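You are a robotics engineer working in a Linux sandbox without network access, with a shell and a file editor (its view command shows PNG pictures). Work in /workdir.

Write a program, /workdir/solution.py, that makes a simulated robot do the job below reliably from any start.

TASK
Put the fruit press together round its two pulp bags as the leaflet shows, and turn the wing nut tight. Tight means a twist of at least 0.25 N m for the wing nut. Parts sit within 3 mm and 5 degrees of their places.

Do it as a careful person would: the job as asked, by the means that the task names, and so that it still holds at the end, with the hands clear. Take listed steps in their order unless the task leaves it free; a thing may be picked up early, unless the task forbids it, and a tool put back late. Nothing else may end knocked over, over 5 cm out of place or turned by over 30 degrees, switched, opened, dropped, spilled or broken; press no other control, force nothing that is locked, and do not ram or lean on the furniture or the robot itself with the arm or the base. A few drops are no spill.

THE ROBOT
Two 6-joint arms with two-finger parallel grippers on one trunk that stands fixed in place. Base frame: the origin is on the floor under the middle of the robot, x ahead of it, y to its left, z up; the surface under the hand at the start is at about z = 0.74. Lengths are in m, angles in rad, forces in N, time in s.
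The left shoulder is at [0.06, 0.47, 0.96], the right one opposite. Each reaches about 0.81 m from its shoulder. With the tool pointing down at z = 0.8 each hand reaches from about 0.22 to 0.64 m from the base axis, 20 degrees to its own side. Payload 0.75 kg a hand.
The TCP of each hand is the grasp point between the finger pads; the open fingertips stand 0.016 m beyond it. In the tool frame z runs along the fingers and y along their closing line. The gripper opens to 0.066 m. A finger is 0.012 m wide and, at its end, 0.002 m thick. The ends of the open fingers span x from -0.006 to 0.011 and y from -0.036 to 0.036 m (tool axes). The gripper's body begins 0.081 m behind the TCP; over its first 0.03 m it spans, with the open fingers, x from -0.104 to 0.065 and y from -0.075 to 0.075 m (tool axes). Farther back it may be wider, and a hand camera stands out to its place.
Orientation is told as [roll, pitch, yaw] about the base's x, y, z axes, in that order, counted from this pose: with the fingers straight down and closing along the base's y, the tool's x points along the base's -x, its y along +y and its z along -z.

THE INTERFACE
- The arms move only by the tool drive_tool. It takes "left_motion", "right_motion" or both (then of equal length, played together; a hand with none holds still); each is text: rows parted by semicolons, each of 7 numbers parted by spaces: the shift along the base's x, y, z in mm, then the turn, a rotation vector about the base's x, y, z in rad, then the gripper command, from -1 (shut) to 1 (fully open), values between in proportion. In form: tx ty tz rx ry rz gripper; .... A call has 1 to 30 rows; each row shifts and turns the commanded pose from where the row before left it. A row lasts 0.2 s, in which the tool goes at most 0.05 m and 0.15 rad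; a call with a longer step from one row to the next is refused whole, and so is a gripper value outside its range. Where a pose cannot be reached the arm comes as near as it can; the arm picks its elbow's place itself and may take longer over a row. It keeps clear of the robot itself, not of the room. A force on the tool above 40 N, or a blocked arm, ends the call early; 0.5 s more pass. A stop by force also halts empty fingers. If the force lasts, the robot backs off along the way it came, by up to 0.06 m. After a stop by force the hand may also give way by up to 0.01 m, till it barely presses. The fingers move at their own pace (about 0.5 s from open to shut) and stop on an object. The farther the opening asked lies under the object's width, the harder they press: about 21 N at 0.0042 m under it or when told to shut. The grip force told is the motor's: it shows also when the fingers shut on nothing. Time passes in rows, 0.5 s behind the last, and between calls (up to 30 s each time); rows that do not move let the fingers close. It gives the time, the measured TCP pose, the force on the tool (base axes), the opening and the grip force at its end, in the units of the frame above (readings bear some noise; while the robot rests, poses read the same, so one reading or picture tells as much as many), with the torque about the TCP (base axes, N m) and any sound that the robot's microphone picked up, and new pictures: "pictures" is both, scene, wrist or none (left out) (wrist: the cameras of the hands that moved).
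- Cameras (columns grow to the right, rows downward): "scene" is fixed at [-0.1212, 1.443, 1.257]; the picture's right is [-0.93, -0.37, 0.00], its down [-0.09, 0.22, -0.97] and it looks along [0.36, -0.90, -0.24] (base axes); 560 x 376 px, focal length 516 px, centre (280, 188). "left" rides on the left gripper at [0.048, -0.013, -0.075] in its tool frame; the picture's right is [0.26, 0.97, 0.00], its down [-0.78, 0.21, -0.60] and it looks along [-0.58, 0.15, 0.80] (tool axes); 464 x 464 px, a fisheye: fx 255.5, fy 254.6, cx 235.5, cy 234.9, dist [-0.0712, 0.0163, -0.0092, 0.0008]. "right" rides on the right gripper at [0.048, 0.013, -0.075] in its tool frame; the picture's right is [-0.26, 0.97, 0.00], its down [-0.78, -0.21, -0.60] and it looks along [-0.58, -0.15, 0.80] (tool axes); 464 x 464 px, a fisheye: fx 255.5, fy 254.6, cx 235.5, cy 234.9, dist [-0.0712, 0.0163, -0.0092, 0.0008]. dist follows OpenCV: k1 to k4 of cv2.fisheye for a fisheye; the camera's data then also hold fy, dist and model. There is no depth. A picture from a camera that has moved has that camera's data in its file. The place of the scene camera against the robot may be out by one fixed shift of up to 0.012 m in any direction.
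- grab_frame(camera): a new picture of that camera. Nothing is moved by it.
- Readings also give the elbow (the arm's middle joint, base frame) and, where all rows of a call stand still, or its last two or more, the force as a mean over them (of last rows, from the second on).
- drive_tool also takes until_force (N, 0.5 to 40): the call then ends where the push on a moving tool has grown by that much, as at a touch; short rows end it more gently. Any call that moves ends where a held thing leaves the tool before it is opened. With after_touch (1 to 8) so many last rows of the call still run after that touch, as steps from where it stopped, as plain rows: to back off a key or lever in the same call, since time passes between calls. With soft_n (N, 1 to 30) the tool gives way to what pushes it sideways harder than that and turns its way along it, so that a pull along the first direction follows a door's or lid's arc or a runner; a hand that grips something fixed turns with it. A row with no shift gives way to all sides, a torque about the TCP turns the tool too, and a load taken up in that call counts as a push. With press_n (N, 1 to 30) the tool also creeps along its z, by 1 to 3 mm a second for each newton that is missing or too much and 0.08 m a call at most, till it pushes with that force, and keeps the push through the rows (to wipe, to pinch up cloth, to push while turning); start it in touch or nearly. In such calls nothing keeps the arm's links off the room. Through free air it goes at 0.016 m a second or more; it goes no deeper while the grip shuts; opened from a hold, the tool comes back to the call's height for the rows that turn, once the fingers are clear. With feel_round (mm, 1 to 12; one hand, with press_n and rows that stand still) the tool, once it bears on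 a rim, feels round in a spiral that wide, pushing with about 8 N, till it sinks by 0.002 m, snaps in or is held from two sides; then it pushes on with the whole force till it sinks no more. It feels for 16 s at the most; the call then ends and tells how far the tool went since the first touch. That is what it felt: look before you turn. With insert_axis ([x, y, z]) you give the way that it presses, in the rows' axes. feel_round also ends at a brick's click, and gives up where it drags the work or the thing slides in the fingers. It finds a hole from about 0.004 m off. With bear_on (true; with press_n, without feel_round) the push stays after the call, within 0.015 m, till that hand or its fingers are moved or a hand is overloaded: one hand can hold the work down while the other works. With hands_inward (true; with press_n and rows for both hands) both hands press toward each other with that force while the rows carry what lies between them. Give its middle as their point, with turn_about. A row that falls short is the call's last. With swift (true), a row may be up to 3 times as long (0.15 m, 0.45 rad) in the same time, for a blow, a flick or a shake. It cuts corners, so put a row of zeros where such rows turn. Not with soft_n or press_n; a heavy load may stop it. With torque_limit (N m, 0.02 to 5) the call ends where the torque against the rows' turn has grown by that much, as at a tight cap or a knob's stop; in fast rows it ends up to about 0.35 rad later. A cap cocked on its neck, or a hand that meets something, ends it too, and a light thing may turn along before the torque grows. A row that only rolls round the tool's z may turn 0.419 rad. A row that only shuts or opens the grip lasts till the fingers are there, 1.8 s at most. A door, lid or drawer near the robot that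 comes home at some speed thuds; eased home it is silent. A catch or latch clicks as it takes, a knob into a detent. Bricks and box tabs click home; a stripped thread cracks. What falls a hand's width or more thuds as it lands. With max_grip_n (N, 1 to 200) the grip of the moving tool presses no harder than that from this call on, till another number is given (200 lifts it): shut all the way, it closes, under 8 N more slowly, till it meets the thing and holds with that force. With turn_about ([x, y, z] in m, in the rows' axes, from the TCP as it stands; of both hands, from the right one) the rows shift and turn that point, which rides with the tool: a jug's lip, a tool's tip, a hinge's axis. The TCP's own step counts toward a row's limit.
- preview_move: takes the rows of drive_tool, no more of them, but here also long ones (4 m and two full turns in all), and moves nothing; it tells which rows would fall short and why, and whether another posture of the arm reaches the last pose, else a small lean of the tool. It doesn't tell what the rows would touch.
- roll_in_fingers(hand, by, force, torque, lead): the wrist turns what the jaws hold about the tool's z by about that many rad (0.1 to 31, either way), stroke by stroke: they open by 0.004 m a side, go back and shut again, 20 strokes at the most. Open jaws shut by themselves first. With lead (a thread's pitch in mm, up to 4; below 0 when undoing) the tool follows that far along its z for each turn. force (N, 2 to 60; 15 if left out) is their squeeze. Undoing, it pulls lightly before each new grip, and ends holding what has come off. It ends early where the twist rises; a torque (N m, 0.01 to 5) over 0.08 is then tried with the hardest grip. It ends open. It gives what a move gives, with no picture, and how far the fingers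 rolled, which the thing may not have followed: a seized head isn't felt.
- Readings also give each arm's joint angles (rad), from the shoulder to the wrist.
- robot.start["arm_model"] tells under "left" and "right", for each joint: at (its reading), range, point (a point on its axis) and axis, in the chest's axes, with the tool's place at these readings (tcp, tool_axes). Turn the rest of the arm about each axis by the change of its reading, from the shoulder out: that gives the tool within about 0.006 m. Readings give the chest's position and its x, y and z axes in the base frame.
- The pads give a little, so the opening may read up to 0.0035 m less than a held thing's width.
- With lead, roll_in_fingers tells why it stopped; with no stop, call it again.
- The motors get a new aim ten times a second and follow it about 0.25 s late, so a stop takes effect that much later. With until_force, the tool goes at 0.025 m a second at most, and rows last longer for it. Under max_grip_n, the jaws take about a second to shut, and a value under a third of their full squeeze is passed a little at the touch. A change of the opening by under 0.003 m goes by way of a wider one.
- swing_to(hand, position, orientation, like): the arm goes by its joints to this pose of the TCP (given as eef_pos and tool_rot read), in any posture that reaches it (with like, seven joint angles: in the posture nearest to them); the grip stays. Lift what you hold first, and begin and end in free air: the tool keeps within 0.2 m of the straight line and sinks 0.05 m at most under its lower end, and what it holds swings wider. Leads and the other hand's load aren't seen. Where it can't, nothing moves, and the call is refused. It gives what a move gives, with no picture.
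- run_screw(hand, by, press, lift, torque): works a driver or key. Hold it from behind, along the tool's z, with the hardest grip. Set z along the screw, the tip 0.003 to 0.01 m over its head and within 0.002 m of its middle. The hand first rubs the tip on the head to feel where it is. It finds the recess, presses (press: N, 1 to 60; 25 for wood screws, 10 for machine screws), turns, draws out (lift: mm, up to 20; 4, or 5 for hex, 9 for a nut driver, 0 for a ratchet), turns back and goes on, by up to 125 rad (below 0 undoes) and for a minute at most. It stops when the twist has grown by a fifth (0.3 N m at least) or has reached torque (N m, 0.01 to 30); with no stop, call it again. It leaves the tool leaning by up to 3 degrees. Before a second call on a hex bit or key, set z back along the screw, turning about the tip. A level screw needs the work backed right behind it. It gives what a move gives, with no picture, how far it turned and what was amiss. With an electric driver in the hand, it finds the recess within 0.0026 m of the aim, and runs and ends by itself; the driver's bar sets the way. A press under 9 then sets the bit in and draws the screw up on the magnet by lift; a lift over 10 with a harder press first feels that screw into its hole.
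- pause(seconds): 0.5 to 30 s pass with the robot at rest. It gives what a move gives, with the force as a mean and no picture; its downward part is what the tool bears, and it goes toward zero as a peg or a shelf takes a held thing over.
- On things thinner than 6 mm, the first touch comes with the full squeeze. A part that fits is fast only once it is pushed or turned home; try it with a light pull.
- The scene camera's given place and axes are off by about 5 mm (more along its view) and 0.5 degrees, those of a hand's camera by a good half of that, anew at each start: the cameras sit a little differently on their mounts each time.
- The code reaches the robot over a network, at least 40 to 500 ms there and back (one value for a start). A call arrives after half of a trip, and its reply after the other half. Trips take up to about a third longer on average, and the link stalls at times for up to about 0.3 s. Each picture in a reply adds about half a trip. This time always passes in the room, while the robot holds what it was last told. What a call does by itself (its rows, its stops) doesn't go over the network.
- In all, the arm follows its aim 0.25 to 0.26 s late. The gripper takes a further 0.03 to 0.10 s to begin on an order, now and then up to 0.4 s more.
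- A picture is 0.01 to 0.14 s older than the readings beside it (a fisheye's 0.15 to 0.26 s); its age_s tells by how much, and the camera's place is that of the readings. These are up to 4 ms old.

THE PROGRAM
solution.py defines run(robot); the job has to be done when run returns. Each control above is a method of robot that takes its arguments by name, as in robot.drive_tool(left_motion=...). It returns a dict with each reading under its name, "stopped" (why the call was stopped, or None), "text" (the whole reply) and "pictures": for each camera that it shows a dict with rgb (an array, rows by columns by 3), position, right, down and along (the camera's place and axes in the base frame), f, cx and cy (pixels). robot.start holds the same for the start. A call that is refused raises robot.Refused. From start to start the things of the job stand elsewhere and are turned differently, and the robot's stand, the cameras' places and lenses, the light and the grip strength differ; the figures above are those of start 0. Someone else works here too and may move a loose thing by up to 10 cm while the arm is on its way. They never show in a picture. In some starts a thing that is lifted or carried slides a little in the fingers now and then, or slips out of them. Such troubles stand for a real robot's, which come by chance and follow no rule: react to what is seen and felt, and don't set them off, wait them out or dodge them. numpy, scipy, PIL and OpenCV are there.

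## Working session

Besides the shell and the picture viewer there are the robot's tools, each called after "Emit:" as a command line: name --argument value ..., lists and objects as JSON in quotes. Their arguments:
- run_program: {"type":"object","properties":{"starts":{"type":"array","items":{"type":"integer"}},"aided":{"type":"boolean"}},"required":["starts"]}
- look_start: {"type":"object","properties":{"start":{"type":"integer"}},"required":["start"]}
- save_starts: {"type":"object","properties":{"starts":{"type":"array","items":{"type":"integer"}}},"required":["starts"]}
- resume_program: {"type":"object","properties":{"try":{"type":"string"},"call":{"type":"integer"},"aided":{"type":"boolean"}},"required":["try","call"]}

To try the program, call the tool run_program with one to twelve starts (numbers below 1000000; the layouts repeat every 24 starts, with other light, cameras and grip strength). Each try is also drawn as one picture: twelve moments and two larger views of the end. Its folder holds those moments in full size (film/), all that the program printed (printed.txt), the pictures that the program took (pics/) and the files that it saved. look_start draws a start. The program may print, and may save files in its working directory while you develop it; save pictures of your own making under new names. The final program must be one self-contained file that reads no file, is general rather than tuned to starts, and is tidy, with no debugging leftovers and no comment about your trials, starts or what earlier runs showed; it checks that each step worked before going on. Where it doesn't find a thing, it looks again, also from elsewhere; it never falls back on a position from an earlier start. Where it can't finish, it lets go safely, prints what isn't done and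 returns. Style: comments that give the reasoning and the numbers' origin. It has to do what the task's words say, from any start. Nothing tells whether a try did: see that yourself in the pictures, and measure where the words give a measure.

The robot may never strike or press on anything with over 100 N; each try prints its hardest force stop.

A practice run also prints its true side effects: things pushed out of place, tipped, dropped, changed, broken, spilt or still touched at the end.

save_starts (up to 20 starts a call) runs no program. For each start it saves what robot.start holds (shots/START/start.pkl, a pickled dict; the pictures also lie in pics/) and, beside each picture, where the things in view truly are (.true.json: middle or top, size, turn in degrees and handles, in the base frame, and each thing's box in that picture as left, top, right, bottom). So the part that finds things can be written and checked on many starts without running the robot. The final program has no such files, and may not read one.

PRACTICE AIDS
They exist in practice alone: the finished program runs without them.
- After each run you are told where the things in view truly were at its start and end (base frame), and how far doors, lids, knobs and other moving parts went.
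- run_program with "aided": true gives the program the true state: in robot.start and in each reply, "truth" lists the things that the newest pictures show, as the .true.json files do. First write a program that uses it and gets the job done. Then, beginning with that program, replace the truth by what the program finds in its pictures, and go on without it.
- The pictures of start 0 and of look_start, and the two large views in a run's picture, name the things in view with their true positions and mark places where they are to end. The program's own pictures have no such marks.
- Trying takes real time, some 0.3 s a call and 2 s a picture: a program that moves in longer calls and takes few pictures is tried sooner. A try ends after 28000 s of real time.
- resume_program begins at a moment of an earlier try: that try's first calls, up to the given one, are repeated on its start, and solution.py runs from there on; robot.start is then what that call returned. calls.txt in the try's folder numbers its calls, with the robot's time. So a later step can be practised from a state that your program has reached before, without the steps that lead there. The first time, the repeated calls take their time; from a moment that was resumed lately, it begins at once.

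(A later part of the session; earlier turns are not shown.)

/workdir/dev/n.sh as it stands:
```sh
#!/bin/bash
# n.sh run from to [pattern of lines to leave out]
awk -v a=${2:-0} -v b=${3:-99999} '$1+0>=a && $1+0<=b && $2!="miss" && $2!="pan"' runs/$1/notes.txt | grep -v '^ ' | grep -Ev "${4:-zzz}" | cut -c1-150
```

Emit:
run_program --starts '[1034,1035,1036,1037,1038,1039,1040,1041,1042,1043]'

```text
start 1034: the program ran to its end; ended at 1319 s after 836 calls; force stops 0; side effects: none; picture: runs/033_start1034/film.png
truly, at the start (base frame, m): press pan middle [0.45, 0.02, 0.84], turned -90.0 degrees; drain screen middle [0.277, -0.183, 0.761], turned -133.0 degrees; pulp bag middle [0.623, 0.427, 0.78], turned 0.0 degrees; pulp bag middle [0.365, 0.196, 0.79], turned 84.0 degrees; stave middle [0.54, 0.418, 0.805], turned -90.0 degrees; stave middle [0.54, 0.346, 0.805], turned -90.0 degrees; stave middle [0.54, 0.274, 0.805], turned -90.0 degrees; stave middle [0.54, 0.202, 0.805], turned -90.0 degrees; stave middle [0.475, 0.418, 0.805], turned -90.0 degrees; stave middle [0.475, 0.346, 0.805], turned -90.0 degrees; stave middle [0.475, 0.274, 0.805], turned -90.0 degrees; stave middle [0.475, 0.202, 0.805], turned -90.0 degrees; basket hoop middle [0.48, -0.225, 0.77], turned -90.0 degrees; pressing plate middle [0.337, -0.416, 0.774], turned 10.0 degrees; thrust washer middle [0.394, 0.544, 0.743], turned -178.0 degrees; wing nut middle [0.455, 0.484, 0.758], turned -8.0 degrees
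truly, at the end (base frame, m): press pan middle [0.335, 0.06, 0.84], turned -85.0 degrees; pulp bag middle [0.377, 0.063, 0.828], turned -85.0 degrees; pulp bag middle [0.325, 0.058, 0.828], turned 96.0 degrees; stave middle [0.391, 0.109, 0.84], turned -40.0 degrees; stave middle [0.413, 0.067, 0.84], turned -85.0 degrees; stave middle [0.356, 0.0, 0.84], turned 5.0 degrees; stave middle [0.303, 0.102, 0.84], turned -130.0 degrees; stave middle [0.345, 0.123, 0.84], turned 5.0 degrees; stave middle [0.311, 0.014, 0.84], turned -40.0 degrees; stave middle [0.288, 0.056, 0.84], turned -85.0 degrees; stave middle [0.398, 0.021, 0.84], turned -130.0 degrees; basket hoop middle [0.351, 0.063, 0.897], turned 95.0 degrees; pressing plate middle [0.352, 0.062, 0.893], turned 126.0 degrees; thrust washer middle [0.351, 0.061, 0.921], turned 127.0 degrees; wing nut middle [0.351, 0.061, 0.942], turned -95.0 degrees; muslin middle [0.35, -0.683, 0.759], its own corners [[0.255, -0.723, 0.741], [0.298, -0.65, 0.741], [0.403, -0.659, 0.741], [0.344, -0.754, 0.742]], 23% lying open
Setback: the basket hoop is not where it was.
The press is together and its wing nut is tight.

start 1035: the program ran to its end; ended at 1777 s after 930 calls; force stops 1, the hardest at 40 N; side effects: none; picture: runs/033_start1035/film.png
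truly, at the start (base frame, m): press pan middle [0.534, 0.061, 0.84], turned -91.0 degrees; drain screen middle [0.438, -0.191, 0.761], turned -180.0 degrees; pulp bag middle [0.722, 0.46, 0.78], turned 138.0 degrees; pulp bag middle [0.476, 0.422, 0.79], turned 120.0 degrees; stave middle [0.64, 0.468, 0.805], turned -90.0 degrees; stave middle [0.64, 0.396, 0.805], turned -90.0 degrees; stave middle [0.64, 0.324, 0.805], turned -90.0 degrees; stave middle [0.64, 0.252, 0.805], turned -90.0 degrees; stave middle [0.575, 0.468, 0.805], turned -90.0 degrees; stave middle [0.575, 0.396, 0.805], turned -90.0 degrees; stave middle [0.575, 0.324, 0.805], turned -90.0 degrees; stave middle [0.575, 0.252, 0.805], turned -90.0 degrees; basket hoop middle [0.622, -0.257, 0.77], turned -116.0 degrees; pressing plate middle [0.375, -0.378, 0.772], turned 12.0 degrees; thrust washer middle [0.347, 0.127, 0.743], turned -164.0 degrees; wing nut middle [0.404, 0.522, 0.763], turned 8.0 degrees
truly, at the end (base frame, m): press pan middle [0.358, 0.1, 0.84], turned -76.0 degrees; pulp bag middle [0.401, 0.11, 0.828], turned -76.0 degrees; pulp bag middle [0.347, 0.097, 0.828], turned 104.0 degrees; stave middle [0.405, 0.157, 0.84], turned -31.0 degrees; stave middle [0.32, 0.135, 0.84], turned -121.0 degrees; stave middle [0.358, 0.164, 0.84], turned -166.0 degrees; stave middle [0.388, 0.043, 0.84], turned 14.0 degrees; stave middle [0.434, 0.118, 0.84], turned 104.0 degrees; stave middle [0.313, 0.088, 0.84], turned -76.0 degrees; stave middle [0.341, 0.05, 0.84], turned -31.0 degrees; stave middle [0.427, 0.071, 0.84], turned -121.0 degrees; basket hoop middle [0.374, 0.104, 0.897], turned -76.0 degrees; pressing plate middle [0.374, 0.104, 0.893], turned 134.0 degrees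; thrust washer middle [0.374, 0.104, 0.921], turned -154.0 degrees; wing nut middle [0.373, 0.103, 0.942], turned -101.0 degrees; muslin middle [0.45, -0.633, 0.759], its own corners [[0.355, -0.673, 0.741], [0.398, -0.6, 0.741], [0.503, -0.608, 0.741], [0.444, -0.704, 0.742]], 23% lying open
Setback: the left arm stopped (stopped in row 3 (left hand): the force on the tool passed its limit at 40 N (the readings are from after the stop); the commanded pose is now the measured one).
Setback: the drain screen is not where it was.
Setback: the pressing plate slipped out of the fingers.
Setback: the pan is not where it was.
The press is together and its wing nut is tight.

start 1036: the program ran to its end; ended at 1771 s after 930 calls; force stops 0; side effects: none; picture: runs/033_start1036/film.png
truly, at the start (base frame, m): press pan middle [0.51, -0.075, 0.84], turned 98.0 degrees; drain screen middle [0.366, -0.319, 0.761], turned 105.0 degrees; pulp bag middle [0.477, 0.369, 0.788], turned -112.0 degrees; pulp bag middle [0.481, 0.192, 0.79], turned -103.0 degrees; stave middle [0.64, 0.318, 0.805], turned -90.0 degrees; stave middle [0.64, 0.246, 0.805], turned -90.0 degrees; stave middle [0.64, 0.174, 0.805], turned -90.0 degrees; stave middle [0.64, 0.102, 0.805], turned -90.0 degrees; stave middle [0.575, 0.318, 0.805], turned -90.0 degrees; stave middle [0.575, 0.246, 0.805], turned -90.0 degrees; stave middle [0.575, 0.174, 0.805], turned -90.0 degrees; stave middle [0.575, 0.102, 0.805], turned -90.0 degrees; basket hoop middle [0.587, -0.364, 0.77], turned 82.0 degrees; pressing plate middle [0.38, -0.504, 0.775], turned -30.0 degrees; thrust washer middle [0.327, 0.154, 0.743], turned -66.0 degrees; wing nut middle [0.652, 0.396, 0.758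], turned -43.0 degrees
truly, at the end (base frame, m): press pan middle [0.431, -0.112, 0.84], turned 97.0 degrees; pulp bag middle [0.391, -0.118, 0.828], turned 97.0 degrees; pulp bag middle [0.444, -0.111, 0.828], turned -83.0 degrees; stave middle [0.454, -0.065, 0.84], turned -37.0 degrees; stave middle [0.367, -0.076, 0.84], turned -128.0 degrees; stave middle [0.408, -0.052, 0.84], turned -173.0 degrees; stave middle [0.465, -0.152, 0.84], turned -128.0 degrees; stave middle [0.478, -0.106, 0.84], turned -83.0 degrees; stave middle [0.424, -0.176, 0.84], turned -173.0 degrees; stave middle [0.378, -0.163, 0.84], turned -38.0 degrees; stave middle [0.354, -0.122, 0.84], turned -83.0 degrees; basket hoop middle [0.416, -0.114, 0.897], turned 98.0 degrees; pressing plate middle [0.417, -0.113, 0.893], turned 16.0 degrees; thrust washer middle [0.417, -0.114, 0.921], turned -128.0 degrees; wing nut middle [0.416, -0.114, 0.942], turned -83.0 degrees; muslin middle [0.45, -0.783, 0.759], its own corners [[0.355, -0.823, 0.741], [0.398, -0.75, 0.741], [0.503, -0.759, 0.741], [0.444, -0.854, 0.742]], 23% lying open
Setback: the stave is not where it was.
Setback: the basket hoop is not where it was.
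The press is together and its wing nut is tight.

start 1037: the program ran to its end; ended at 1931 s after 1088 calls; force stops 0; side effects: none; picture: runs/033_start1037/film.png
truly, at the start (base frame, m): press pan middle [0.492, -0.017, 0.84], turned -85.0 degrees; drain screen middle [0.302, -0.247, 0.761], turned -168.0 degrees; pulp bag middle [0.324, 0.33, 0.79], turned 145.0 degrees; pulp bag middle [0.673, 0.286, 0.78], turned 147.0 degrees; stave middle [0.593, 0.369, 0.805], turned -90.0 degrees; stave middle [0.593, 0.297, 0.805], turned -90.0 degrees; stave middle [0.593, 0.225, 0.805], turned -90.0 degrees; stave middle [0.593, 0.153, 0.805], turned -90.0 degrees; stave middle [0.528, 0.369, 0.805], turned -90.0 degrees; stave middle [0.528, 0.297, 0.805], turned -90.0 degrees; stave middle [0.528, 0.225, 0.805], turned -90.0 degrees; stave middle [0.528, 0.153, 0.805], turned -90.0 degrees; basket hoop middle [0.527, -0.341, 0.77], turned -105.0 degrees; pressing plate middle [0.324, -0.434, 0.775], turned 145.0 degrees; thrust washer middle [0.305, -0.085, 0.743], turned -164.0 degrees; wing nut middle [0.47, 0.423, 0.758], turned -4.0 degrees
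truly, at the end (base frame, m): press pan middle [0.35, -0.044, 0.84], turned -89.0 degrees; pulp bag middle [0.336, -0.041, 0.828], turned 91.0 degrees; pulp bag middle [0.392, -0.044, 0.828], turned -89.0 degrees; stave middle [0.408, 0.002, 0.84], turned -44.0 degrees; stave middle [0.303, -0.045, 0.84], turned -89.0 degrees; stave middle [0.322, -0.088, 0.84], turned -44.0 degrees; stave middle [0.41, -0.087, 0.84], turned -134.0 degrees; stave middle [0.364, 0.019, 0.84], turned 1.0 degrees; stave middle [0.32, 0.0, 0.84], turned -134.0 degrees; stave middle [0.427, -0.042, 0.84], turned -89.0 degrees; basket hoop middle [0.364, -0.043, 0.897], turned 92.0 degrees; pressing plate middle [0.364, -0.043, 0.893], turned -157.0 degrees; thrust washer middle [0.364, -0.044, 0.921], turned -165.0 degrees; wing nut middle [0.365, -0.043, 0.942], turned 92.0 degrees; muslin middle [0.4, -0.733, 0.759], its own corners [[0.305, -0.773, 0.741], [0.348, -0.7, 0.741], [0.453, -0.709, 0.741], [0.394, -0.804, 0.742]], 23% lying open
Setback: the pulp bag was in the way of the fingers.
Setback: the stave slipped out of the fingers.
The press is together and its wing nut is tight.

start 1038: the program ran to its end; ended at 3818 s after 1906 calls; force stops 0; side effects: none; picture: runs/033_start1038/film.png
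truly, at the start (base frame, m): press pan middle [0.458, -0.133, 0.84], turned -93.0 degrees; drain screen middle [0.344, -0.338, 0.761], turned -104.0 degrees; pulp bag middle [0.682, 0.189, 0.78], turned -66.0 degrees; pulp bag middle [0.323, 0.17, 0.79], turned -124.0 degrees; stave middle [0.59, 0.268, 0.805], turned -90.0 degrees; stave middle [0.59, 0.196, 0.805], turned -90.0 degrees; stave middle [0.59, 0.124, 0.805], turned -90.0 degrees; stave middle [0.59, 0.052, 0.805], turned -90.0 degrees; stave middle [0.525, 0.268, 0.805], turned -90.0 degrees; stave middle [0.525, 0.196, 0.805], turned -90.0 degrees; stave middle [0.525, 0.124, 0.805], turned -90.0 degrees; stave middle [0.525, 0.052, 0.805], turned -90.0 degrees; basket hoop middle [0.53, -0.386, 0.77], turned -91.0 degrees; pressing plate middle [0.43, -0.562, 0.775], turned -131.0 degrees; thrust washer middle [0.417, 0.322, 0.749], turned -122.0 degrees; wing nut middle [0.33, 0.303, 0.768], turned 78.0 degrees
truly, at the end (base frame, m): press pan middle [0.359, -0.117, 0.84], turned -101.0 degrees; pulp bag middle [0.401, -0.126, 0.828], turned -101.0 degrees; stave middle [0.313, -0.109, 0.84], turned -101.0 degrees; stave middle [0.323, -0.156, 0.84], turned -56.0 degrees; stave middle [0.339, -0.068, 0.84], turned -146.0 degrees; stave middle [0.438, -0.135, 0.841], turned -101.0 degrees; stave middle [0.426, -0.081, 0.841], turned -55.0 degrees; stave middle [0.386, -0.059, 0.84], turned -10.0 degrees; stave middle [0.363, -0.181, 0.84], turned -11.0 degrees; basket hoop middle [0.461, -0.17, 0.855], turned -83.0 degrees; pressing plate middle [0.43, -0.562, 0.775], turned -131.0 degrees; thrust washer middle [0.417, 0.322, 0.749], turned -122.0 degrees; wing nut middle [0.33, 0.303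, 0.768], turned 78.0 degrees; muslin middle [0.4, -0.833, 0.759], its own corners [[0.305, -0.873, 0.741], [0.348, -0.8, 0.741], [0.454, -0.808, 0.741], [0.394, -0.904, 0.742]], 23% lying open
Setback: the basket hoop slipped out of the fingers.
Setback: the basket hoop slipped out of the fingers.
Setback: not to be found: basket hoop.
Setback: not to be found: basket hoop.
Setback: not to be found: basket hoop.
Setback: not to be found: basket hoop.
Setback: not to be found: basket hoop.
Setback: not to be found: basket hoop.
Not done: not in place: basket hoop (1), pressing plate (1), thrust washer (1), wing nut (1); the wing nut is not tight.

start 1039: the program ran to its end; ended at 1642 s after 1062 calls; force stops 0; side effects: none; picture: runs/033_start1039/film.png
truly, at the start (base frame, m): press pan middle [0.475, -0.023, 0.84], turned -93.0 degrees; drain screen middle [0.335, -0.228, 0.761], turned -78.0 degrees; pulp bag middle [0.327, 0.38, 0.79], turned -157.0 degrees; pulp bag middle [0.668, 0.405, 0.78], turned 87.0 degrees; stave middle [0.59, 0.368, 0.805], turned -90.0 degrees; stave middle [0.59, 0.296, 0.805], turned -90.0 degrees; stave middle [0.59, 0.224, 0.805], turned -90.0 degrees; stave middle [0.59, 0.152, 0.805], turned -90.0 degrees; stave middle [0.525, 0.368, 0.805], turned -90.0 degrees; stave middle [0.525, 0.296, 0.805], turned -90.0 degrees; stave middle [0.525, 0.224, 0.805], turned -90.0 degrees; stave middle [0.525, 0.152, 0.805], turned -90.0 degrees; basket hoop middle [0.542, -0.265, 0.77], turned -178.0 degrees; pressing plate middle [0.452, -0.441, 0.775], turned 55.0 degrees; thrust washer middle [0.27, -0.105, 0.743], turned -97.0 degrees; wing nut middle [0.46, 0.445, 0.758], turned -162.0 degrees
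truly, at the end (base frame, m): press pan middle [0.354, -0.059, 0.84], turned -99.0 degrees; pulp bag middle [0.342, -0.055, 0.828], turned 81.0 degrees; pulp bag middle [0.397, -0.065, 0.828], turned -99.0 degrees; stave middle [0.319, -0.098, 0.84], turned -54.0 degrees; stave middle [0.307, -0.051, 0.84], turned -99.0 degrees; stave middle [0.43, -0.071, 0.84], turned -99.0 degrees; stave middle [0.406, -0.111, 0.84], turned 36.0 degrees; stave middle [0.359, -0.122, 0.84], turned -9.0 degrees; stave middle [0.42, -0.024, 0.84], turned -54.0 degrees; stave middle [0.379, 0.001, 0.84], turned -9.0 degrees; stave middle [0.332, -0.011, 0.84], turned -144.0 degrees; basket hoop middle [0.368, -0.06, 0.897], turned -99.0 degrees; pressing plate middle [0.369, -0.06, 0.893], turned 112.0 degrees; thrust washer middle [0.37, -0.06, 0.921], turned -115.0 degrees; wing nut middle [0.369, -0.061, 0.942], turned 115.0 degrees; muslin middle [0.4, -0.733, 0.759], its own corners [[0.305, -0.773, 0.741], [0.348, -0.7, 0.741], [0.453, -0.709, 0.741], [0.394, -0.804, 0.742]], 23% lying open
Setback: the pulp bag was in the way of the fingers.
Setback: the pulp bag was in the way of the fingers.
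Setback: the pulp bag was in the way of the fingers.
Setback: the pulp bag was in the way of the fingers.
Setback: the pulp bag was in the way of the fingers.
The press is together and its wing nut is tight.

start 1040: the program ran to its end; ended at 1310 s after 855 calls; force stops 0; side effects: none; picture: runs/033_start1040/film.png
truly, at the start (base frame, m): press pan middle [0.5, 0.02, 0.84], turned -90.0 degrees; drain screen middle [0.324, -0.199, 0.761], turned -126.0 degrees; pulp bag middle [0.284, 0.432, 0.787], turned 139.0 degrees; pulp bag middle [0.334, 0.102, 0.78], turned 95.0 degrees; stave middle [0.59, 0.418, 0.805], turned -90.0 degrees; stave middle [0.59, 0.346, 0.805], turned -90.0 degrees; stave middle [0.59, 0.274, 0.805], turned -90.0 degrees; stave middle [0.59, 0.202, 0.805], turned -90.0 degrees; stave middle [0.525, 0.418, 0.805], turned -90.0 degrees; stave middle [0.525, 0.346, 0.805], turned -90.0 degrees; stave middle [0.525, 0.274, 0.805], turned -90.0 degrees; stave middle [0.525, 0.202, 0.805], turned -90.0 degrees; basket hoop middle [0.528, -0.353, 0.77], turned 103.0 degrees; pressing plate middle [0.364, -0.404, 0.775], turned -83.0 degrees; thrust washer middle [0.438, 0.406, 0.753], turned -164.0 degrees; wing nut middle [0.597, 0.501, 0.758], turned -38.0 degrees
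truly, at the end (base frame, m): press pan middle [0.345, 0.072, 0.84], turned -78.0 degrees; pulp bag middle [0.388, 0.081, 0.828], turned -78.0 degrees; pulp bag middle [0.335, 0.07, 0.828], turned 103.0 degrees; stave middle [0.308, 0.109, 0.84], turned -123.0 degrees; stave middle [0.374, 0.015, 0.84], turned 12.0 degrees; stave middle [0.421, 0.089, 0.84], turned -78.0 degrees; stave middle [0.347, 0.137, 0.84], turned -167.0 degrees; stave middle [0.413, 0.042, 0.84], turned -122.0 degrees; stave middle [0.327, 0.023, 0.84], turned -33.0 degrees; stave middle [0.299, 0.062, 0.84], turned -78.0 degrees; stave middle [0.394, 0.128, 0.84], turned -33.0 degrees; basket hoop middle [0.36, 0.077, 0.897], turned 103.0 degrees; pressing plate middle [0.36, 0.077, 0.893], turned -104.0 degrees; thrust washer middle [0.36, 0.077, 0.921], turned 148.0 degrees; wing nut middle [0.36, 0.076, 0.942], turned -122.0 degrees; muslin middle [0.4, -0.683, 0.759], its own corners [[0.305, -0.723, 0.741], [0.348, -0.65, 0.741], [0.453, -0.658, 0.741], [0.394, -0.754, 0.742]], 23% lying open
The press is together and its wing nut is tight.

start 1041: the program ran to its end; ended at 1843 s after 938 calls; force stops 0; side effects: none; picture: runs/033_start1041/film.png
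truly, at the start (base frame, m): press pan middle [0.538, 0.01, 0.84], turned -91.0 degrees; drain screen middle [0.42, -0.239, 0.761], turned 91.0 degrees; pulp bag middle [0.541, 0.497, 0.78], turned -162.0 degrees; pulp bag middle [0.482, 0.204, 0.79], turned 113.0 degrees; stave middle [0.64, 0.418, 0.805], turned -90.0 degrees; stave middle [0.64, 0.346, 0.805], turned -90.0 degrees; stave middle [0.64, 0.274, 0.805], turned -90.0 degrees; stave middle [0.64, 0.202, 0.805], turned -90.0 degrees; stave middle [0.575, 0.418, 0.805], turned -90.0 degrees; stave middle [0.575, 0.346, 0.805], turned -90.0 degrees; stave middle [0.575, 0.274, 0.805], turned -90.0 degrees; stave middle [0.575, 0.202, 0.805], turned -90.0 degrees; basket hoop middle [0.621, -0.337, 0.77], turned -86.0 degrees; pressing plate middle [0.393, -0.402, 0.775], turned 11.0 degrees; thrust washer middle [0.328, 0.141, 0.743], turned 174.0 degrees; wing nut middle [0.379, 0.391, 0.768], turned 34.0 degrees
truly, at the end (base frame, m): press pan middle [0.365, 0.075, 0.84], turned -80.0 degrees; pulp bag middle [0.407, 0.08, 0.828], turned -80.0 degrees; pulp bag middle [0.355, 0.071, 0.828], turned 100.0 degrees; stave middle [0.416, 0.128, 0.84], turned -35.0 degrees; stave middle [0.329, 0.113, 0.84], turned -125.0 degrees; stave middle [0.369, 0.139, 0.84], turned -170.0 degrees; stave middle [0.391, 0.016, 0.84], turned 10.0 degrees; stave middle [0.345, 0.026, 0.84], turned -35.0 degrees; stave middle [0.319, 0.066, 0.84], turned -80.0 degrees; stave middle [0.441, 0.089, 0.84], turned -80.0 degrees; stave middle [0.431, 0.042, 0.84], turned -125.0 degrees; basket hoop middle [0.38, 0.079, 0.897], turned -80.0 degrees; pressing plate middle [0.381, 0.077, 0.893], turned -2.0 degrees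; thrust washer middle [0.381, 0.077, 0.921], turned 180.0 degrees; wing nut middle [0.38, 0.077, 0.942], turned -27.0 degrees; muslin middle [0.45, -0.683, 0.759], its own corners [[0.355, -0.723, 0.741], [0.398, -0.65, 0.741], [0.503, -0.659, 0.741], [0.444, -0.754, 0.742]], 23% lying open
Setback: the pulp bag slipped out of the fingers.
Setback: the pulp bag is not where it was.
Setback: the pressing plate slipped out of the fingers.
Setback: the pan is not where it was.
The press is together and its wing nut is tight.

start 1042: the program ran to its end; ended at 1372 s after 860 calls; force stops 0; side effects: none; picture: runs/033_start1042/film.png
truly, at the start (base frame, m): press pan middle [0.436, -0.092, 0.84], turned -87.0 degrees; drain screen middle [0.279, -0.293, 0.761], turned 12.0 degrees; pulp bag middle [0.374, 0.295, 0.79], turned -95.0 degrees; pulp bag middle [0.481, 0.397, 0.78], turned 4.0 degrees; stave middle [0.54, 0.318, 0.805], turned -90.0 degrees; stave middle [0.54, 0.246, 0.805], turned -90.0 degrees; stave middle [0.54, 0.174, 0.805], turned -90.0 degrees; stave middle [0.54, 0.102, 0.805], turned -90.0 degrees; stave middle [0.475, 0.318, 0.805], turned -90.0 degrees; stave middle [0.475, 0.246, 0.805], turned -90.0 degrees; stave middle [0.475, 0.174, 0.805], turned -90.0 degrees; stave middle [0.475, 0.102, 0.805], turned -90.0 degrees; basket hoop middle [0.48, -0.325, 0.77], turned -90.0 degrees; pressing plate middle [0.328, -0.513, 0.774], turned -76.0 degrees; thrust washer middle [0.287, 0.063, 0.752], turned -94.0 degrees; wing nut middle [0.398, 0.128, 0.768], turned 124.0 degrees
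truly, at the end (base frame, m): press pan middle [0.35, -0.078, 0.84], turned -94.0 degrees; pulp bag middle [0.339, -0.076, 0.828], turned 86.0 degrees; pulp bag middle [0.393, -0.081, 0.828], turned -94.0 degrees; stave middle [0.405, -0.126, 0.84], turned -139.0 degrees; stave middle [0.369, -0.016, 0.84], turned -4.0 degrees; stave middle [0.324, -0.032, 0.84], turned -139.0 degrees; stave middle [0.412, -0.038, 0.84], turned -49.0 degrees; stave middle [0.303, -0.074, 0.84], turned -94.0 degrees; stave middle [0.318, -0.119, 0.84], turned -49.0 degrees; stave middle [0.427, -0.083, 0.84], turned -94.0 degrees; stave middle [0.36, -0.141, 0.84], turned 176.0 degrees; basket hoop middle [0.366, -0.079, 0.897], turned -94.0 degrees; pressing plate middle [0.365, -0.078, 0.893], turned 11.0 degrees; thrust washer middle [0.365, -0.078, 0.921], turned -93.0 degrees; wing nut middle [0.365, -0.079, 0.942], turned 58.0 degrees; muslin middle [0.35, -0.783, 0.759], its own corners [[0.255, -0.823, 0.741], [0.298, -0.75, 0.741], [0.404, -0.758, 0.741], [0.344, -0.854, 0.742]], 23% lying open
The press is together and its wing nut is tight.

start 1043: the program ran to its end; ended at 1612 s after 1047 calls; force stops 0; side effects: none; picture: runs/033_start1043/film.png
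truly, at the start (base frame, m): press pan middle [0.476, -0.036, 0.84], turned -82.0 degrees; drain screen middle [0.373, -0.283, 0.761], turned -164.0 degrees; pulp bag middle [0.427, 0.228, 0.79], turned -56.0 degrees; pulp bag middle [0.69, 0.342, 0.78], turned -51.0 degrees; stave middle [0.59, 0.368, 0.805], turned -90.0 degrees; stave middle [0.59, 0.296, 0.805], turned -90.0 degrees; stave middle [0.59, 0.224, 0.805], turned -90.0 degrees; stave middle [0.59, 0.152, 0.805], turned -90.0 degrees; stave middle [0.525, 0.368, 0.805], turned -90.0 degrees; stave middle [0.525, 0.296, 0.805], turned -90.0 degrees; stave middle [0.525, 0.224, 0.805], turned -90.0 degrees; stave middle [0.525, 0.152, 0.805], turned -90.0 degrees; basket hoop middle [0.525, -0.297, 0.77], turned -88.0 degrees; pressing plate middle [0.381, -0.512, 0.772], turned 3.0 degrees; thrust washer middle [0.292, 0.133, 0.75], turned -121.0 degrees; wing nut middle [0.377, 0.426, 0.758], turned -173.0 degrees
truly, at the end (base frame, m): press pan middle [0.37, -0.064, 0.84], turned -81.0 degrees; pulp bag middle [0.359, -0.064, 0.828], turned 99.0 degrees; stave middle [0.348, -0.112, 0.84], turned -36.0 degrees; stave middle [0.421, -0.011, 0.84], turned -35.0 degrees; stave middle [0.436, -0.098, 0.84], turned 54.0 degrees; stave middle [0.375, 0.0, 0.84], turned 9.0 degrees; stave middle [0.395, -0.123, 0.84], turned 9.0 degrees; basket hoop middle [0.385, -0.062, 0.897], turned -81.0 degrees; pressing plate middle [0.385, -0.06, 0.893], turned 83.0 degrees; thrust washer middle [0.384, -0.06, 0.921], turned -108.0 degrees; wing nut middle [0.385, -0.061, 0.942], turned -113.0 degrees; muslin middle [0.4, -0.733, 0.759], its own corners [[0.305, -0.773, 0.741], [0.348, -0.7, 0.741],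 [0.454, -0.708, 0.741], [0.394, -0.804, 0.742]], 23% lying open
Setback: the thrust washer is not where it was.
The press is together and its wing nut is tight.
```

```bash
cd /workdir; n=$(grep -n "checkpoint basket" runs/033_start1038/notes.txt | head -1 | cut -d: -f2 | cut -d' ' -f1); echo $n; dev/n.sh 033_start1038 $n 9999 | head -70; echo; dev/n.sh 033_start1035 60 140 | head -40
```

```text
625
625 sits stave 0.924 89 [-0.4 -0.6 -1.2 -0.6 -1.7 -5.0]
625 sits stave 0.709 70 [-1.6 -1.4 -5.0 -49.3 48.0 -16.7]
625 sits stave 0.879 124 [-0.1 0.2 -1.2 6.2 -0.7 -3.8]
625 sits stave 0.631 75 [0.1 0.3 -3.0 15.2 22.6 10.7]
625 sits stave 0.612 46 [-7.0 -3.4 -1.2 -40.0 -40.2 12.3]
625 sits stave 0.871 113 [0.0 0.4 -1.6 -0.3 0.9 1.2]
625 sits stave 0.618 80 [2.0 -0.8 -2.6 -21.0 -31.5 -53.8]
625 sits stave 0.927 119 [0.6 1.1 -2.0 18.5 -8.4 10.7]
625 check 2
625 checkpoint basket hoop t 973.4 cpu 68.0 MB 275
625 next basket hoop [0.006] [0.006] 0
629 pick basket hoop right 3 0.549 0.763 203 [-0.6 1.3 2.0 6.1 -10.5 10.1]
632 down [-0.5 0.3 -0.9 -4.1 -4.4 6.8]
633 down [-0.2 0.4 -0.4 -4.4 -4.6 4.3]
634 shut 0.0075 0.006 [-0.2 0.4 -0.2 -5.4 -4.6 4.1]
636 held  0.667 0.695 158 5.6 [1.0 0.4 1.2 -26.7 12.9 7.6]
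636 put basket hoop right True 0 0
637 TROUBLE the basket hoop slipped out of the fingers
638 stopped stopped in row 2 (right hand): the held thing left the tool; the commanded pose is now the measured one 0
638 checkpoint basket hoop t 998.2 cpu 69.2 MB 275
648 refound basket hoop 0.764 [-0.011 0.013 0.019] 0.00554
648 checkpoint basket hoop t 1013.3 cpu 70.3 MB 275
648 next basket hoop [0.006] [0.006] 0
650 pick basket hoop right 18 0.64 0.824 193 [-1.1 -0.0 1.3 3.8 1.1 0.7]
653 down [-1.7 -1.0 0.3 -1.4 3.3 0.6]
654 down [-1.1 -1.3 0.1 -2.6 2.2 2.0]
655 shut 0.0075 0.006 [-1.0 -1.0 0.2 0.2 2.7 4.5]
657 held  0.721 0.697 92 -2.3 [-0.1 -0.2 -1.0 0.9 6.2 6.3]
657 put basket hoop right True 0 0
660 stopped stopped in row 5 (right hand): the held thing left the tool; the commanded pose is now the measured one 0
660 TROUBLE the basket hoop slipped out of the fingers
663 checkpoint basket hoop t 1036.4 cpu 71.2 MB 275
675 in press basket hoop 0.273 587 -0.238 [2.9 1.3 -1.7 19.1 -48.4 70.8]
730 stock (( hoop 0)) ()
732 stock () (basket hoop)
774 stock () (basket hoop)
817 stock () (basket hoop)
856 TROUBLE not to be found: basket hoop
859 checkpoint basket hoop t 1484.9 cpu 122.9 MB 302
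899 stock (( hoop 0.33)) ()
901 stock () (basket hoop)
944 stock () (basket hoop)
988 stock () (basket hoop)
1029 TROUBLE not to be found: basket hoop
1032 checkpoint basket hoop t 1870.7 cpu 158.0 MB 302
1073 stock () (basket hoop)
1116 stock () (basket hoop)
1160 stock () (basket hoop)
1203 stock () (basket hoop)
1247 TROUBLE not to be found: basket hoop
1250 checkpoint basket hoop t 2346.8 cpu 198.7 MB 315
1290 stock () (basket hoop)
1333 stock () (basket hoop)
1377 stock () (basket hoop)
1420 stock () (basket hoop)
1468 TROUBLE not to be found: basket hoop
1471 checkpoint basket hoop t 2839.0 cpu 241.1 MB 315
1511 stock () (basket hoop)
1553 stock () (basket hoop)
1597 stock () (basket hoop)
1639 stock () (basket hoop)
1682 TROUBLE not to be found: basket hoop
1685 checkpoint basket hoop t 3317.3 cpu 283.1 MB 315
1725 stock () (basket hoop)
1768 stock () (basket hoop)
1812 stock () (basket hoop)
1854 stock () (basket hoop)
1901 TROUBLE not to be found: basket hoop
1904 checkpoint end t 3811.9 cpu 325.9 MB 315

71 stock () ()
71 checkpoint drain screen t 158.0 cpu 20.6 MB 269
71 target [-0.175 0.015 0.000] 0.156 0.5 0.636 0.0364
73 pick thrust washer left 1 0.524 0.942 69 [0.7 -0.4 0.3 -2.5 -4.0 0.4]
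76 down [0.5 -0.6 0.4 -3.8 -3.1 3.2]
77 down [0.3 -0.5 -0.3 -3.6 -3.3 1.6]
78 shut 0.0403 0.042 [0.105 0.173 0.053 -0.247 -0.990 0.655]
80 held  0.894 0.911 58 1.1 [0.4 0.0 -1.6 2.3 13.5 0.0]
80 put thrust washer left False 0.12 0.004
82 held  0.844 0.878 58 2.3 [0.2 0.1 -0.2 2.1 -8.1 0.0]
85 down 0.004 [1.4 -0.1 0.6 -0.9 -8.3 -0.9] (-2.3 -0.2 0.5)
88 checkpoint drain screen t 204.4 cpu 23.9 MB 269
88 target [-0.175 0.015 0.000] 0.0962 0.5 0.636 0.0364
88 drag left 0
95 rim 0.0055 [-0.9 0.5 0.8 -0.2 6.0 2.0]
95 pull 0.0055 [-175.9 15.5 0.8 -0.2 6.0 2.0] (5.7 -5.7 5.8)
96 pull 0.0033 [-40.3 -9.9 -6.8 26.4 54.3 -39.4] (21.2 -7.9 -5.4)
97 pull 0.0033 [-30.7 -8.8 -7.4 23.7 52.0 -56.1] (21.1 -5.7 -2.0)
98 pull 0.0033 [-20.5 -6.1 -7.9 21.6 56.0 -72.1] (22.7 -3.6 0)
99 pull 0.0033 [-10.1 -3.9 -8.2 20.4 57.6 -84.0] (21.7 -3.3 -1.4)
100 pull 0.0033 [-5.5 -1.5 -8.3 22.7 52.5 -99.9] (24.9 1.4 4.7)
101 stopped stopped in row 2 (left hand): the arm was blocked; the commanded pose is now the measured one 0.0033
101 pulled 0.0033 [1.4 0.3 -8.3 20.6 52.7 -108.8] (-4.2 5.6 -1.1)
104 checkpoint drain screen t 235.1 cpu 24.4 MB 269
110 checkpoint drain screen t 248.2 cpu 25.1 MB 269
110 target [0.010 -0.015 0.000] 0.254 0.497 0.648 0.025
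110 drag left 0.685
120 stopped stopped in row 3 (left hand): the force on the tool passed its limit at 40 N (the readings are from after the stop); the commanded pose is
120 TROUBLE the left arm stopped (stopped in row 3 (left hand): the force on the tool passed its limit at 40 N (the readings are from after the stop);
123 checkpoint drain screen t 269.2 cpu 25.5 MB 269
123 target [0.000 0.000 0.000] 0.453 0.479 0.657 0.02
123 checkpoint drain screen t 269.2 cpu 25.8 MB 269
123 next drain screen [0.810] [0.810] 0
128 pick drain screen right 9 0 0.241 113 [-2.2 0.3 0.1 -10.1 -0.3 0.3]
128 TROUBLE the drain screen is not where it was
131 checkpoint drain screen t 292.5 cpu 27.2 MB 269
137 refound drain screen 0.897 [-0.002 -0.065 0.010] 0.00306
137 checkpoint drain screen t 304.0 cpu 28.2 MB 269
137 next drain screen [0.935] [0.935] 0
139 pick drain screen right 6 0.556 0.852 113 [-0.4 -0.7 0.8 1.0 -1.6 0.5]
```

View /workdir/runs/033_start1038/film.png

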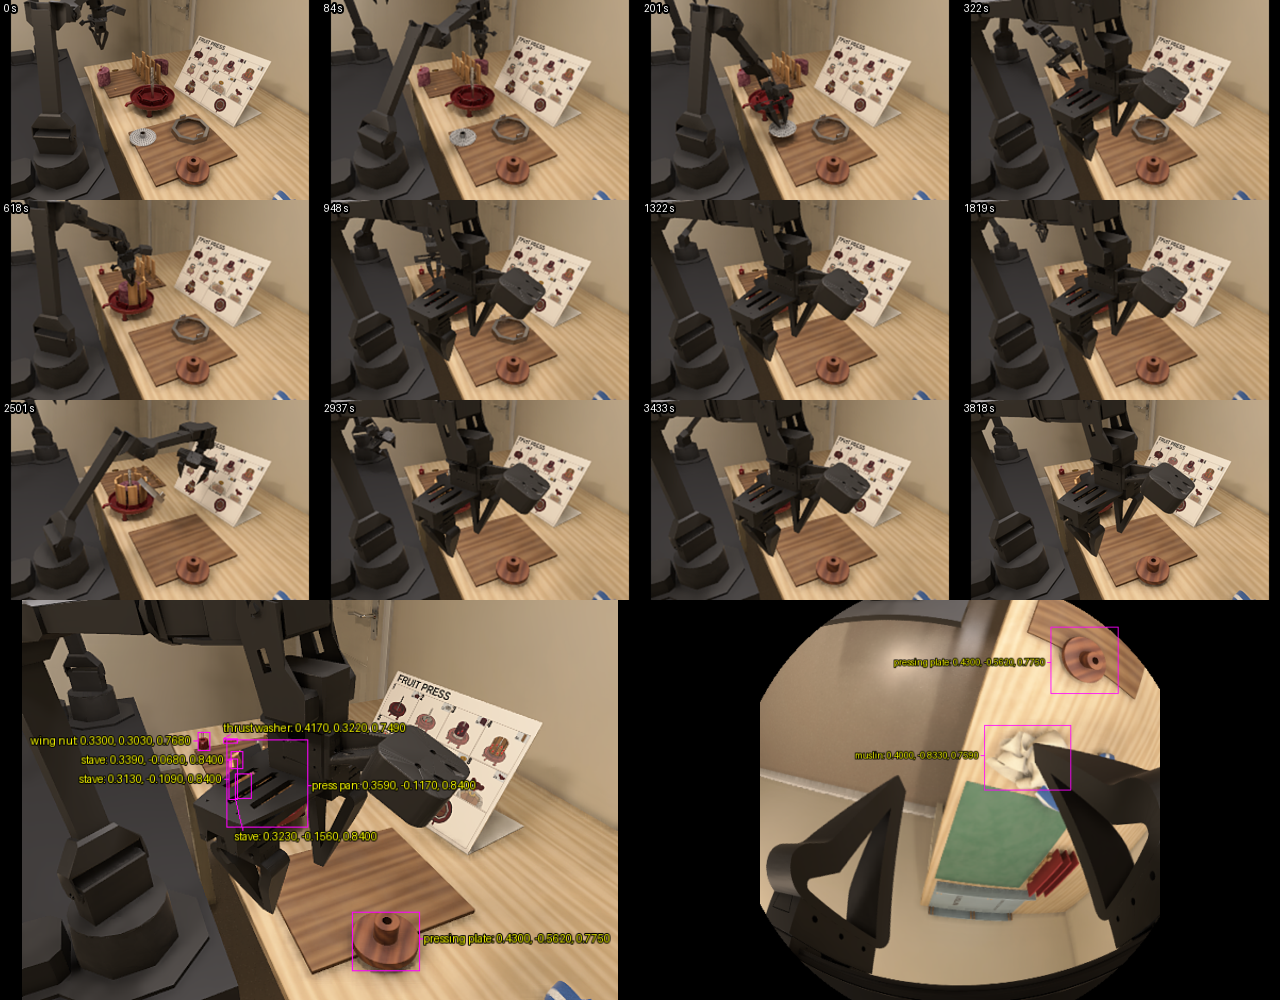

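```bash
cd /workdir; dev/n.sh 033_start1039 100 420 'held|down|aside|sits' | head -90; cat dev/sv.py | head -30
```

```text
100 pull 0.0034 [-15.8 4.8 -8.3 -14.0 46.7 93.7] (21.9 1.9 -0.7)
100 pulled 0.0034 [-15.8 4.8 -8.3 -14.0 46.7 93.7] (21.9 1.9 -0.7)
103 checkpoint drain screen t 204.9 cpu 20.4 MB 269
108 checkpoint drain screen t 212.4 cpu 21.2 MB 269
108 target [0.000 0.000 0.000] -0.102 0.619 0.507 0.05
108 checkpoint drain screen t 212.4 cpu 21.5 MB 269
108 next drain screen [1.1] [1.1] 0
110 pick drain screen right 9 0.528 0.792 113 [0.0 -1.1 1.0 -1.0 -7.4 -0.2]
115 shut 0.022 0.022 [-2.8 -1.1 -0.1 -2.7 -0.1 -1.8]
117 put drain screen right True 0.479 0.012
137 check 2
137 checkpoint pulp bag t 255.7 cpu 24.6 MB 269
137 next pulp bag [0.3 7.0] [1.1 inf] 1
137 relay pulp bag inf 4.1
141 pick pulp bag left 24 0.631 0.855 103 [-1.6 0.2 -0.7 -9.2 2.0 6.4]
149 push 7.1 7.1 (-4.1 0.2 9.1)
149 TROUBLE the pulp bag was in the way of the fingers
152 checkpoint pulp bag t 283.5 cpu 26.2 MB 269
159 refound pulp bag 0.718 [0.002 -0.000 0.027] 0.0125
159 checkpoint pulp bag t 293.8 cpu 27.0 MB 269
159 next pulp bag [0.3 7.0] [1.1 inf] 1
159 relay pulp bag inf 4.1
161 pick pulp bag left 75 0.629 0.859 100 [-1.8 -0.9 0.2 0.1 10.0 1.7]
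166 push 8.1 8.0 (-5.5 0.1 9.0)
166 TROUBLE the pulp bag was in the way of the fingers
169 checkpoint pulp bag t 308.4 cpu 28.8 MB 269
176 refound pulp bag 0.671 [0.001 0.001 0.027] 0.0132
176 checkpoint pulp bag t 321.2 cpu 29.6 MB 269
176 next pulp bag [0.3 7.3] [1.1 inf] 1
176 relay pulp bag inf 4.6
178 pick pulp bag left 24 0.597 0.809 103 [-1.7 -0.4 0.5 -7.4 3.5 -9.0]
184 push 7.5 7.5 (-7.3 0.6 9.0)
184 TROUBLE the pulp bag was in the way of the fingers
187 checkpoint pulp bag t 336.4 cpu 31.6 MB 269
194 refound pulp bag 0.709 [0.002 0.000 0.027] 0.0142
194 checkpoint pulp bag t 347.2 cpu 32.3 MB 269
194 next pulp bag [0.3 7.3] [1.1 inf] 1
194 relay pulp bag inf 4.6
196 pick pulp bag left 75 0.608 0.848 100 [-1.8 -1.2 0.2 -0.8 11.7 -3.1]
202 push 8.0 7.7 (-2.3 1.4 10.0)
202 TROUBLE the pulp bag was in the way of the fingers
205 checkpoint pulp bag t 362.8 cpu 33.7 MB 269
212 refound pulp bag 0.738 [0.001 0.001 0.027] 0.0127
212 checkpoint pulp bag t 375.6 cpu 34.4 MB 269
212 next pulp bag [0.3 7.3] [1.1 inf] 1
212 relay pulp bag inf 4.6
214 pick pulp bag left 25 0.561 0.762 102 [-1.4 -0.6 1.1 -11.5 -0.6 -11.1]
220 push 4.9 4.8 (1.9 -0.1 8.5)
220 TROUBLE the pulp bag was in the way of the fingers
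223 checkpoint pulp bag t 390.8 cpu 35.9 MB 269
230 refound pulp bag 0.751 [0.001 -0.000 0.027] 0.0124
230 checkpoint pulp bag t 401.6 cpu 36.7 MB 269
230 next pulp bag [0.3 7.3] [1.1 inf] 1
230 relay pulp bag inf 4.7
232 pick pulp bag left 76 0.611 0.851 100 [-2.1 -0.9 0.2 -1.2 12.3 0.2]
239 shut 0.0369 0.041 [-2.8 0.4 0.1 1.8 10.3 -2.1]
241 put pulp bag left False 0 0
253 pick pulp bag left 51 0.415 0.612 94 [1.9 -0.7 -1.3 5.8 -0.5 -17.2]
259 shut 0.0467 0.047 [0.1 -0.9 0.7 -6.2 1.5 -0.3]
261 put pulp bag left True 0 0
270 push 5.6 1.7 (1.2 -1.3 1.0)
279 check 2
279 checkpoint pulp bag t 476.2 cpu 41.6 MB 269
279 next pulp bag [1.1] [1.1] 0
281 pick pulp bag left 9 0.601 0.828 96 [0.8 -2.6 -0.2 -8.1 -7.2 -12.3]
286 shut 0.0456 0.047 [2.3 -0.2 0.0 -6.7 -6.8 6.9]
288 put pulp bag left True 0.84 0.028
304 check 2
304 checkpoint stave t 513.6 cpu 43.5 MB 269
304 next stave [0.0 0.2 1.4 3.5 0.7 0.1 0.0 0.0] [0.0 0.2 inf inf 1.7 0.1 0.0 0.0] 3
304 relay stave 3.5 0.693
307 pick stave left 9 0.491 0.724 82 [-2.1 0.2 -0.6 -6.0 12.0 6.6]
314 shut 0.008 0.009 [1.0 0.3 -0.5 -5.3 0.9 6.9]
316 put stave left True 0 0
322 push 5.3 5.3 (-1.9 -0.5 11.7)
322 caught 0.0133 [-2.3 3.3 -18.6 4.7 10.3 5.1] (-1.9 -0.5 11.7)
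325 put stave left True 0 0
334 push 5.9 5.8 (-1.0 -0.8 10.3)
334 caught 0.0133 [-1.9 3.4 -19.1 9.8 8.3 5.1] (-1.0 -0.8 10.3)
337 put stave left True 0 0
347 push 6.8 6.8 (-1.4 1.5 10.3)
347 caught 0.0133 [-2.3 3.1 -20.1 10.3 13.4 5.9] (-1.4 1.5 10.3)
350 put stave left True 0 0
359 went [0.6 0.5 -0.9 -8.6 -3.0 -3.9]
366 check 2
371 pick stave right 3 0.662 0.966 77 [0.2 -2.8 -0.5 -1.5 -12.7 12.3]
376 shut 0.008 0.009 [-0.1 0.9 -2.0 -0.0 -1.6 -4.5]
378 put stave right True 0 0
386 push 4.2 -1.2 (0.7 0.8 2.1)
389 went [0.6 0.7 -1.8 -2.2 -5.1 4.1]
"""sv.py scale run:call ...: noted fits of several runs, uncropped"""
exec(open('/workdir/dev/lib.py').read())
S=float(sys.argv[1]); ims=[]; want={}
for a in sys.argv[2:]:
    d,n=a.split(':'); d=d or last; last=d; want.setdefault(d,[]).append(int(n))
for d,ns in want.items():
    for n,tag,v,cam,items in shots(d,lambda n,tag,name:n in ns):
        im=overlay(v,items,S,cam=cam,crop=S>1.3); cv2.putText(im,'%s %d %s'%(d[-3:],n,tag),(2,12),0,.45,(255,255,0)); ims.append(im)
sheet(ims)
```

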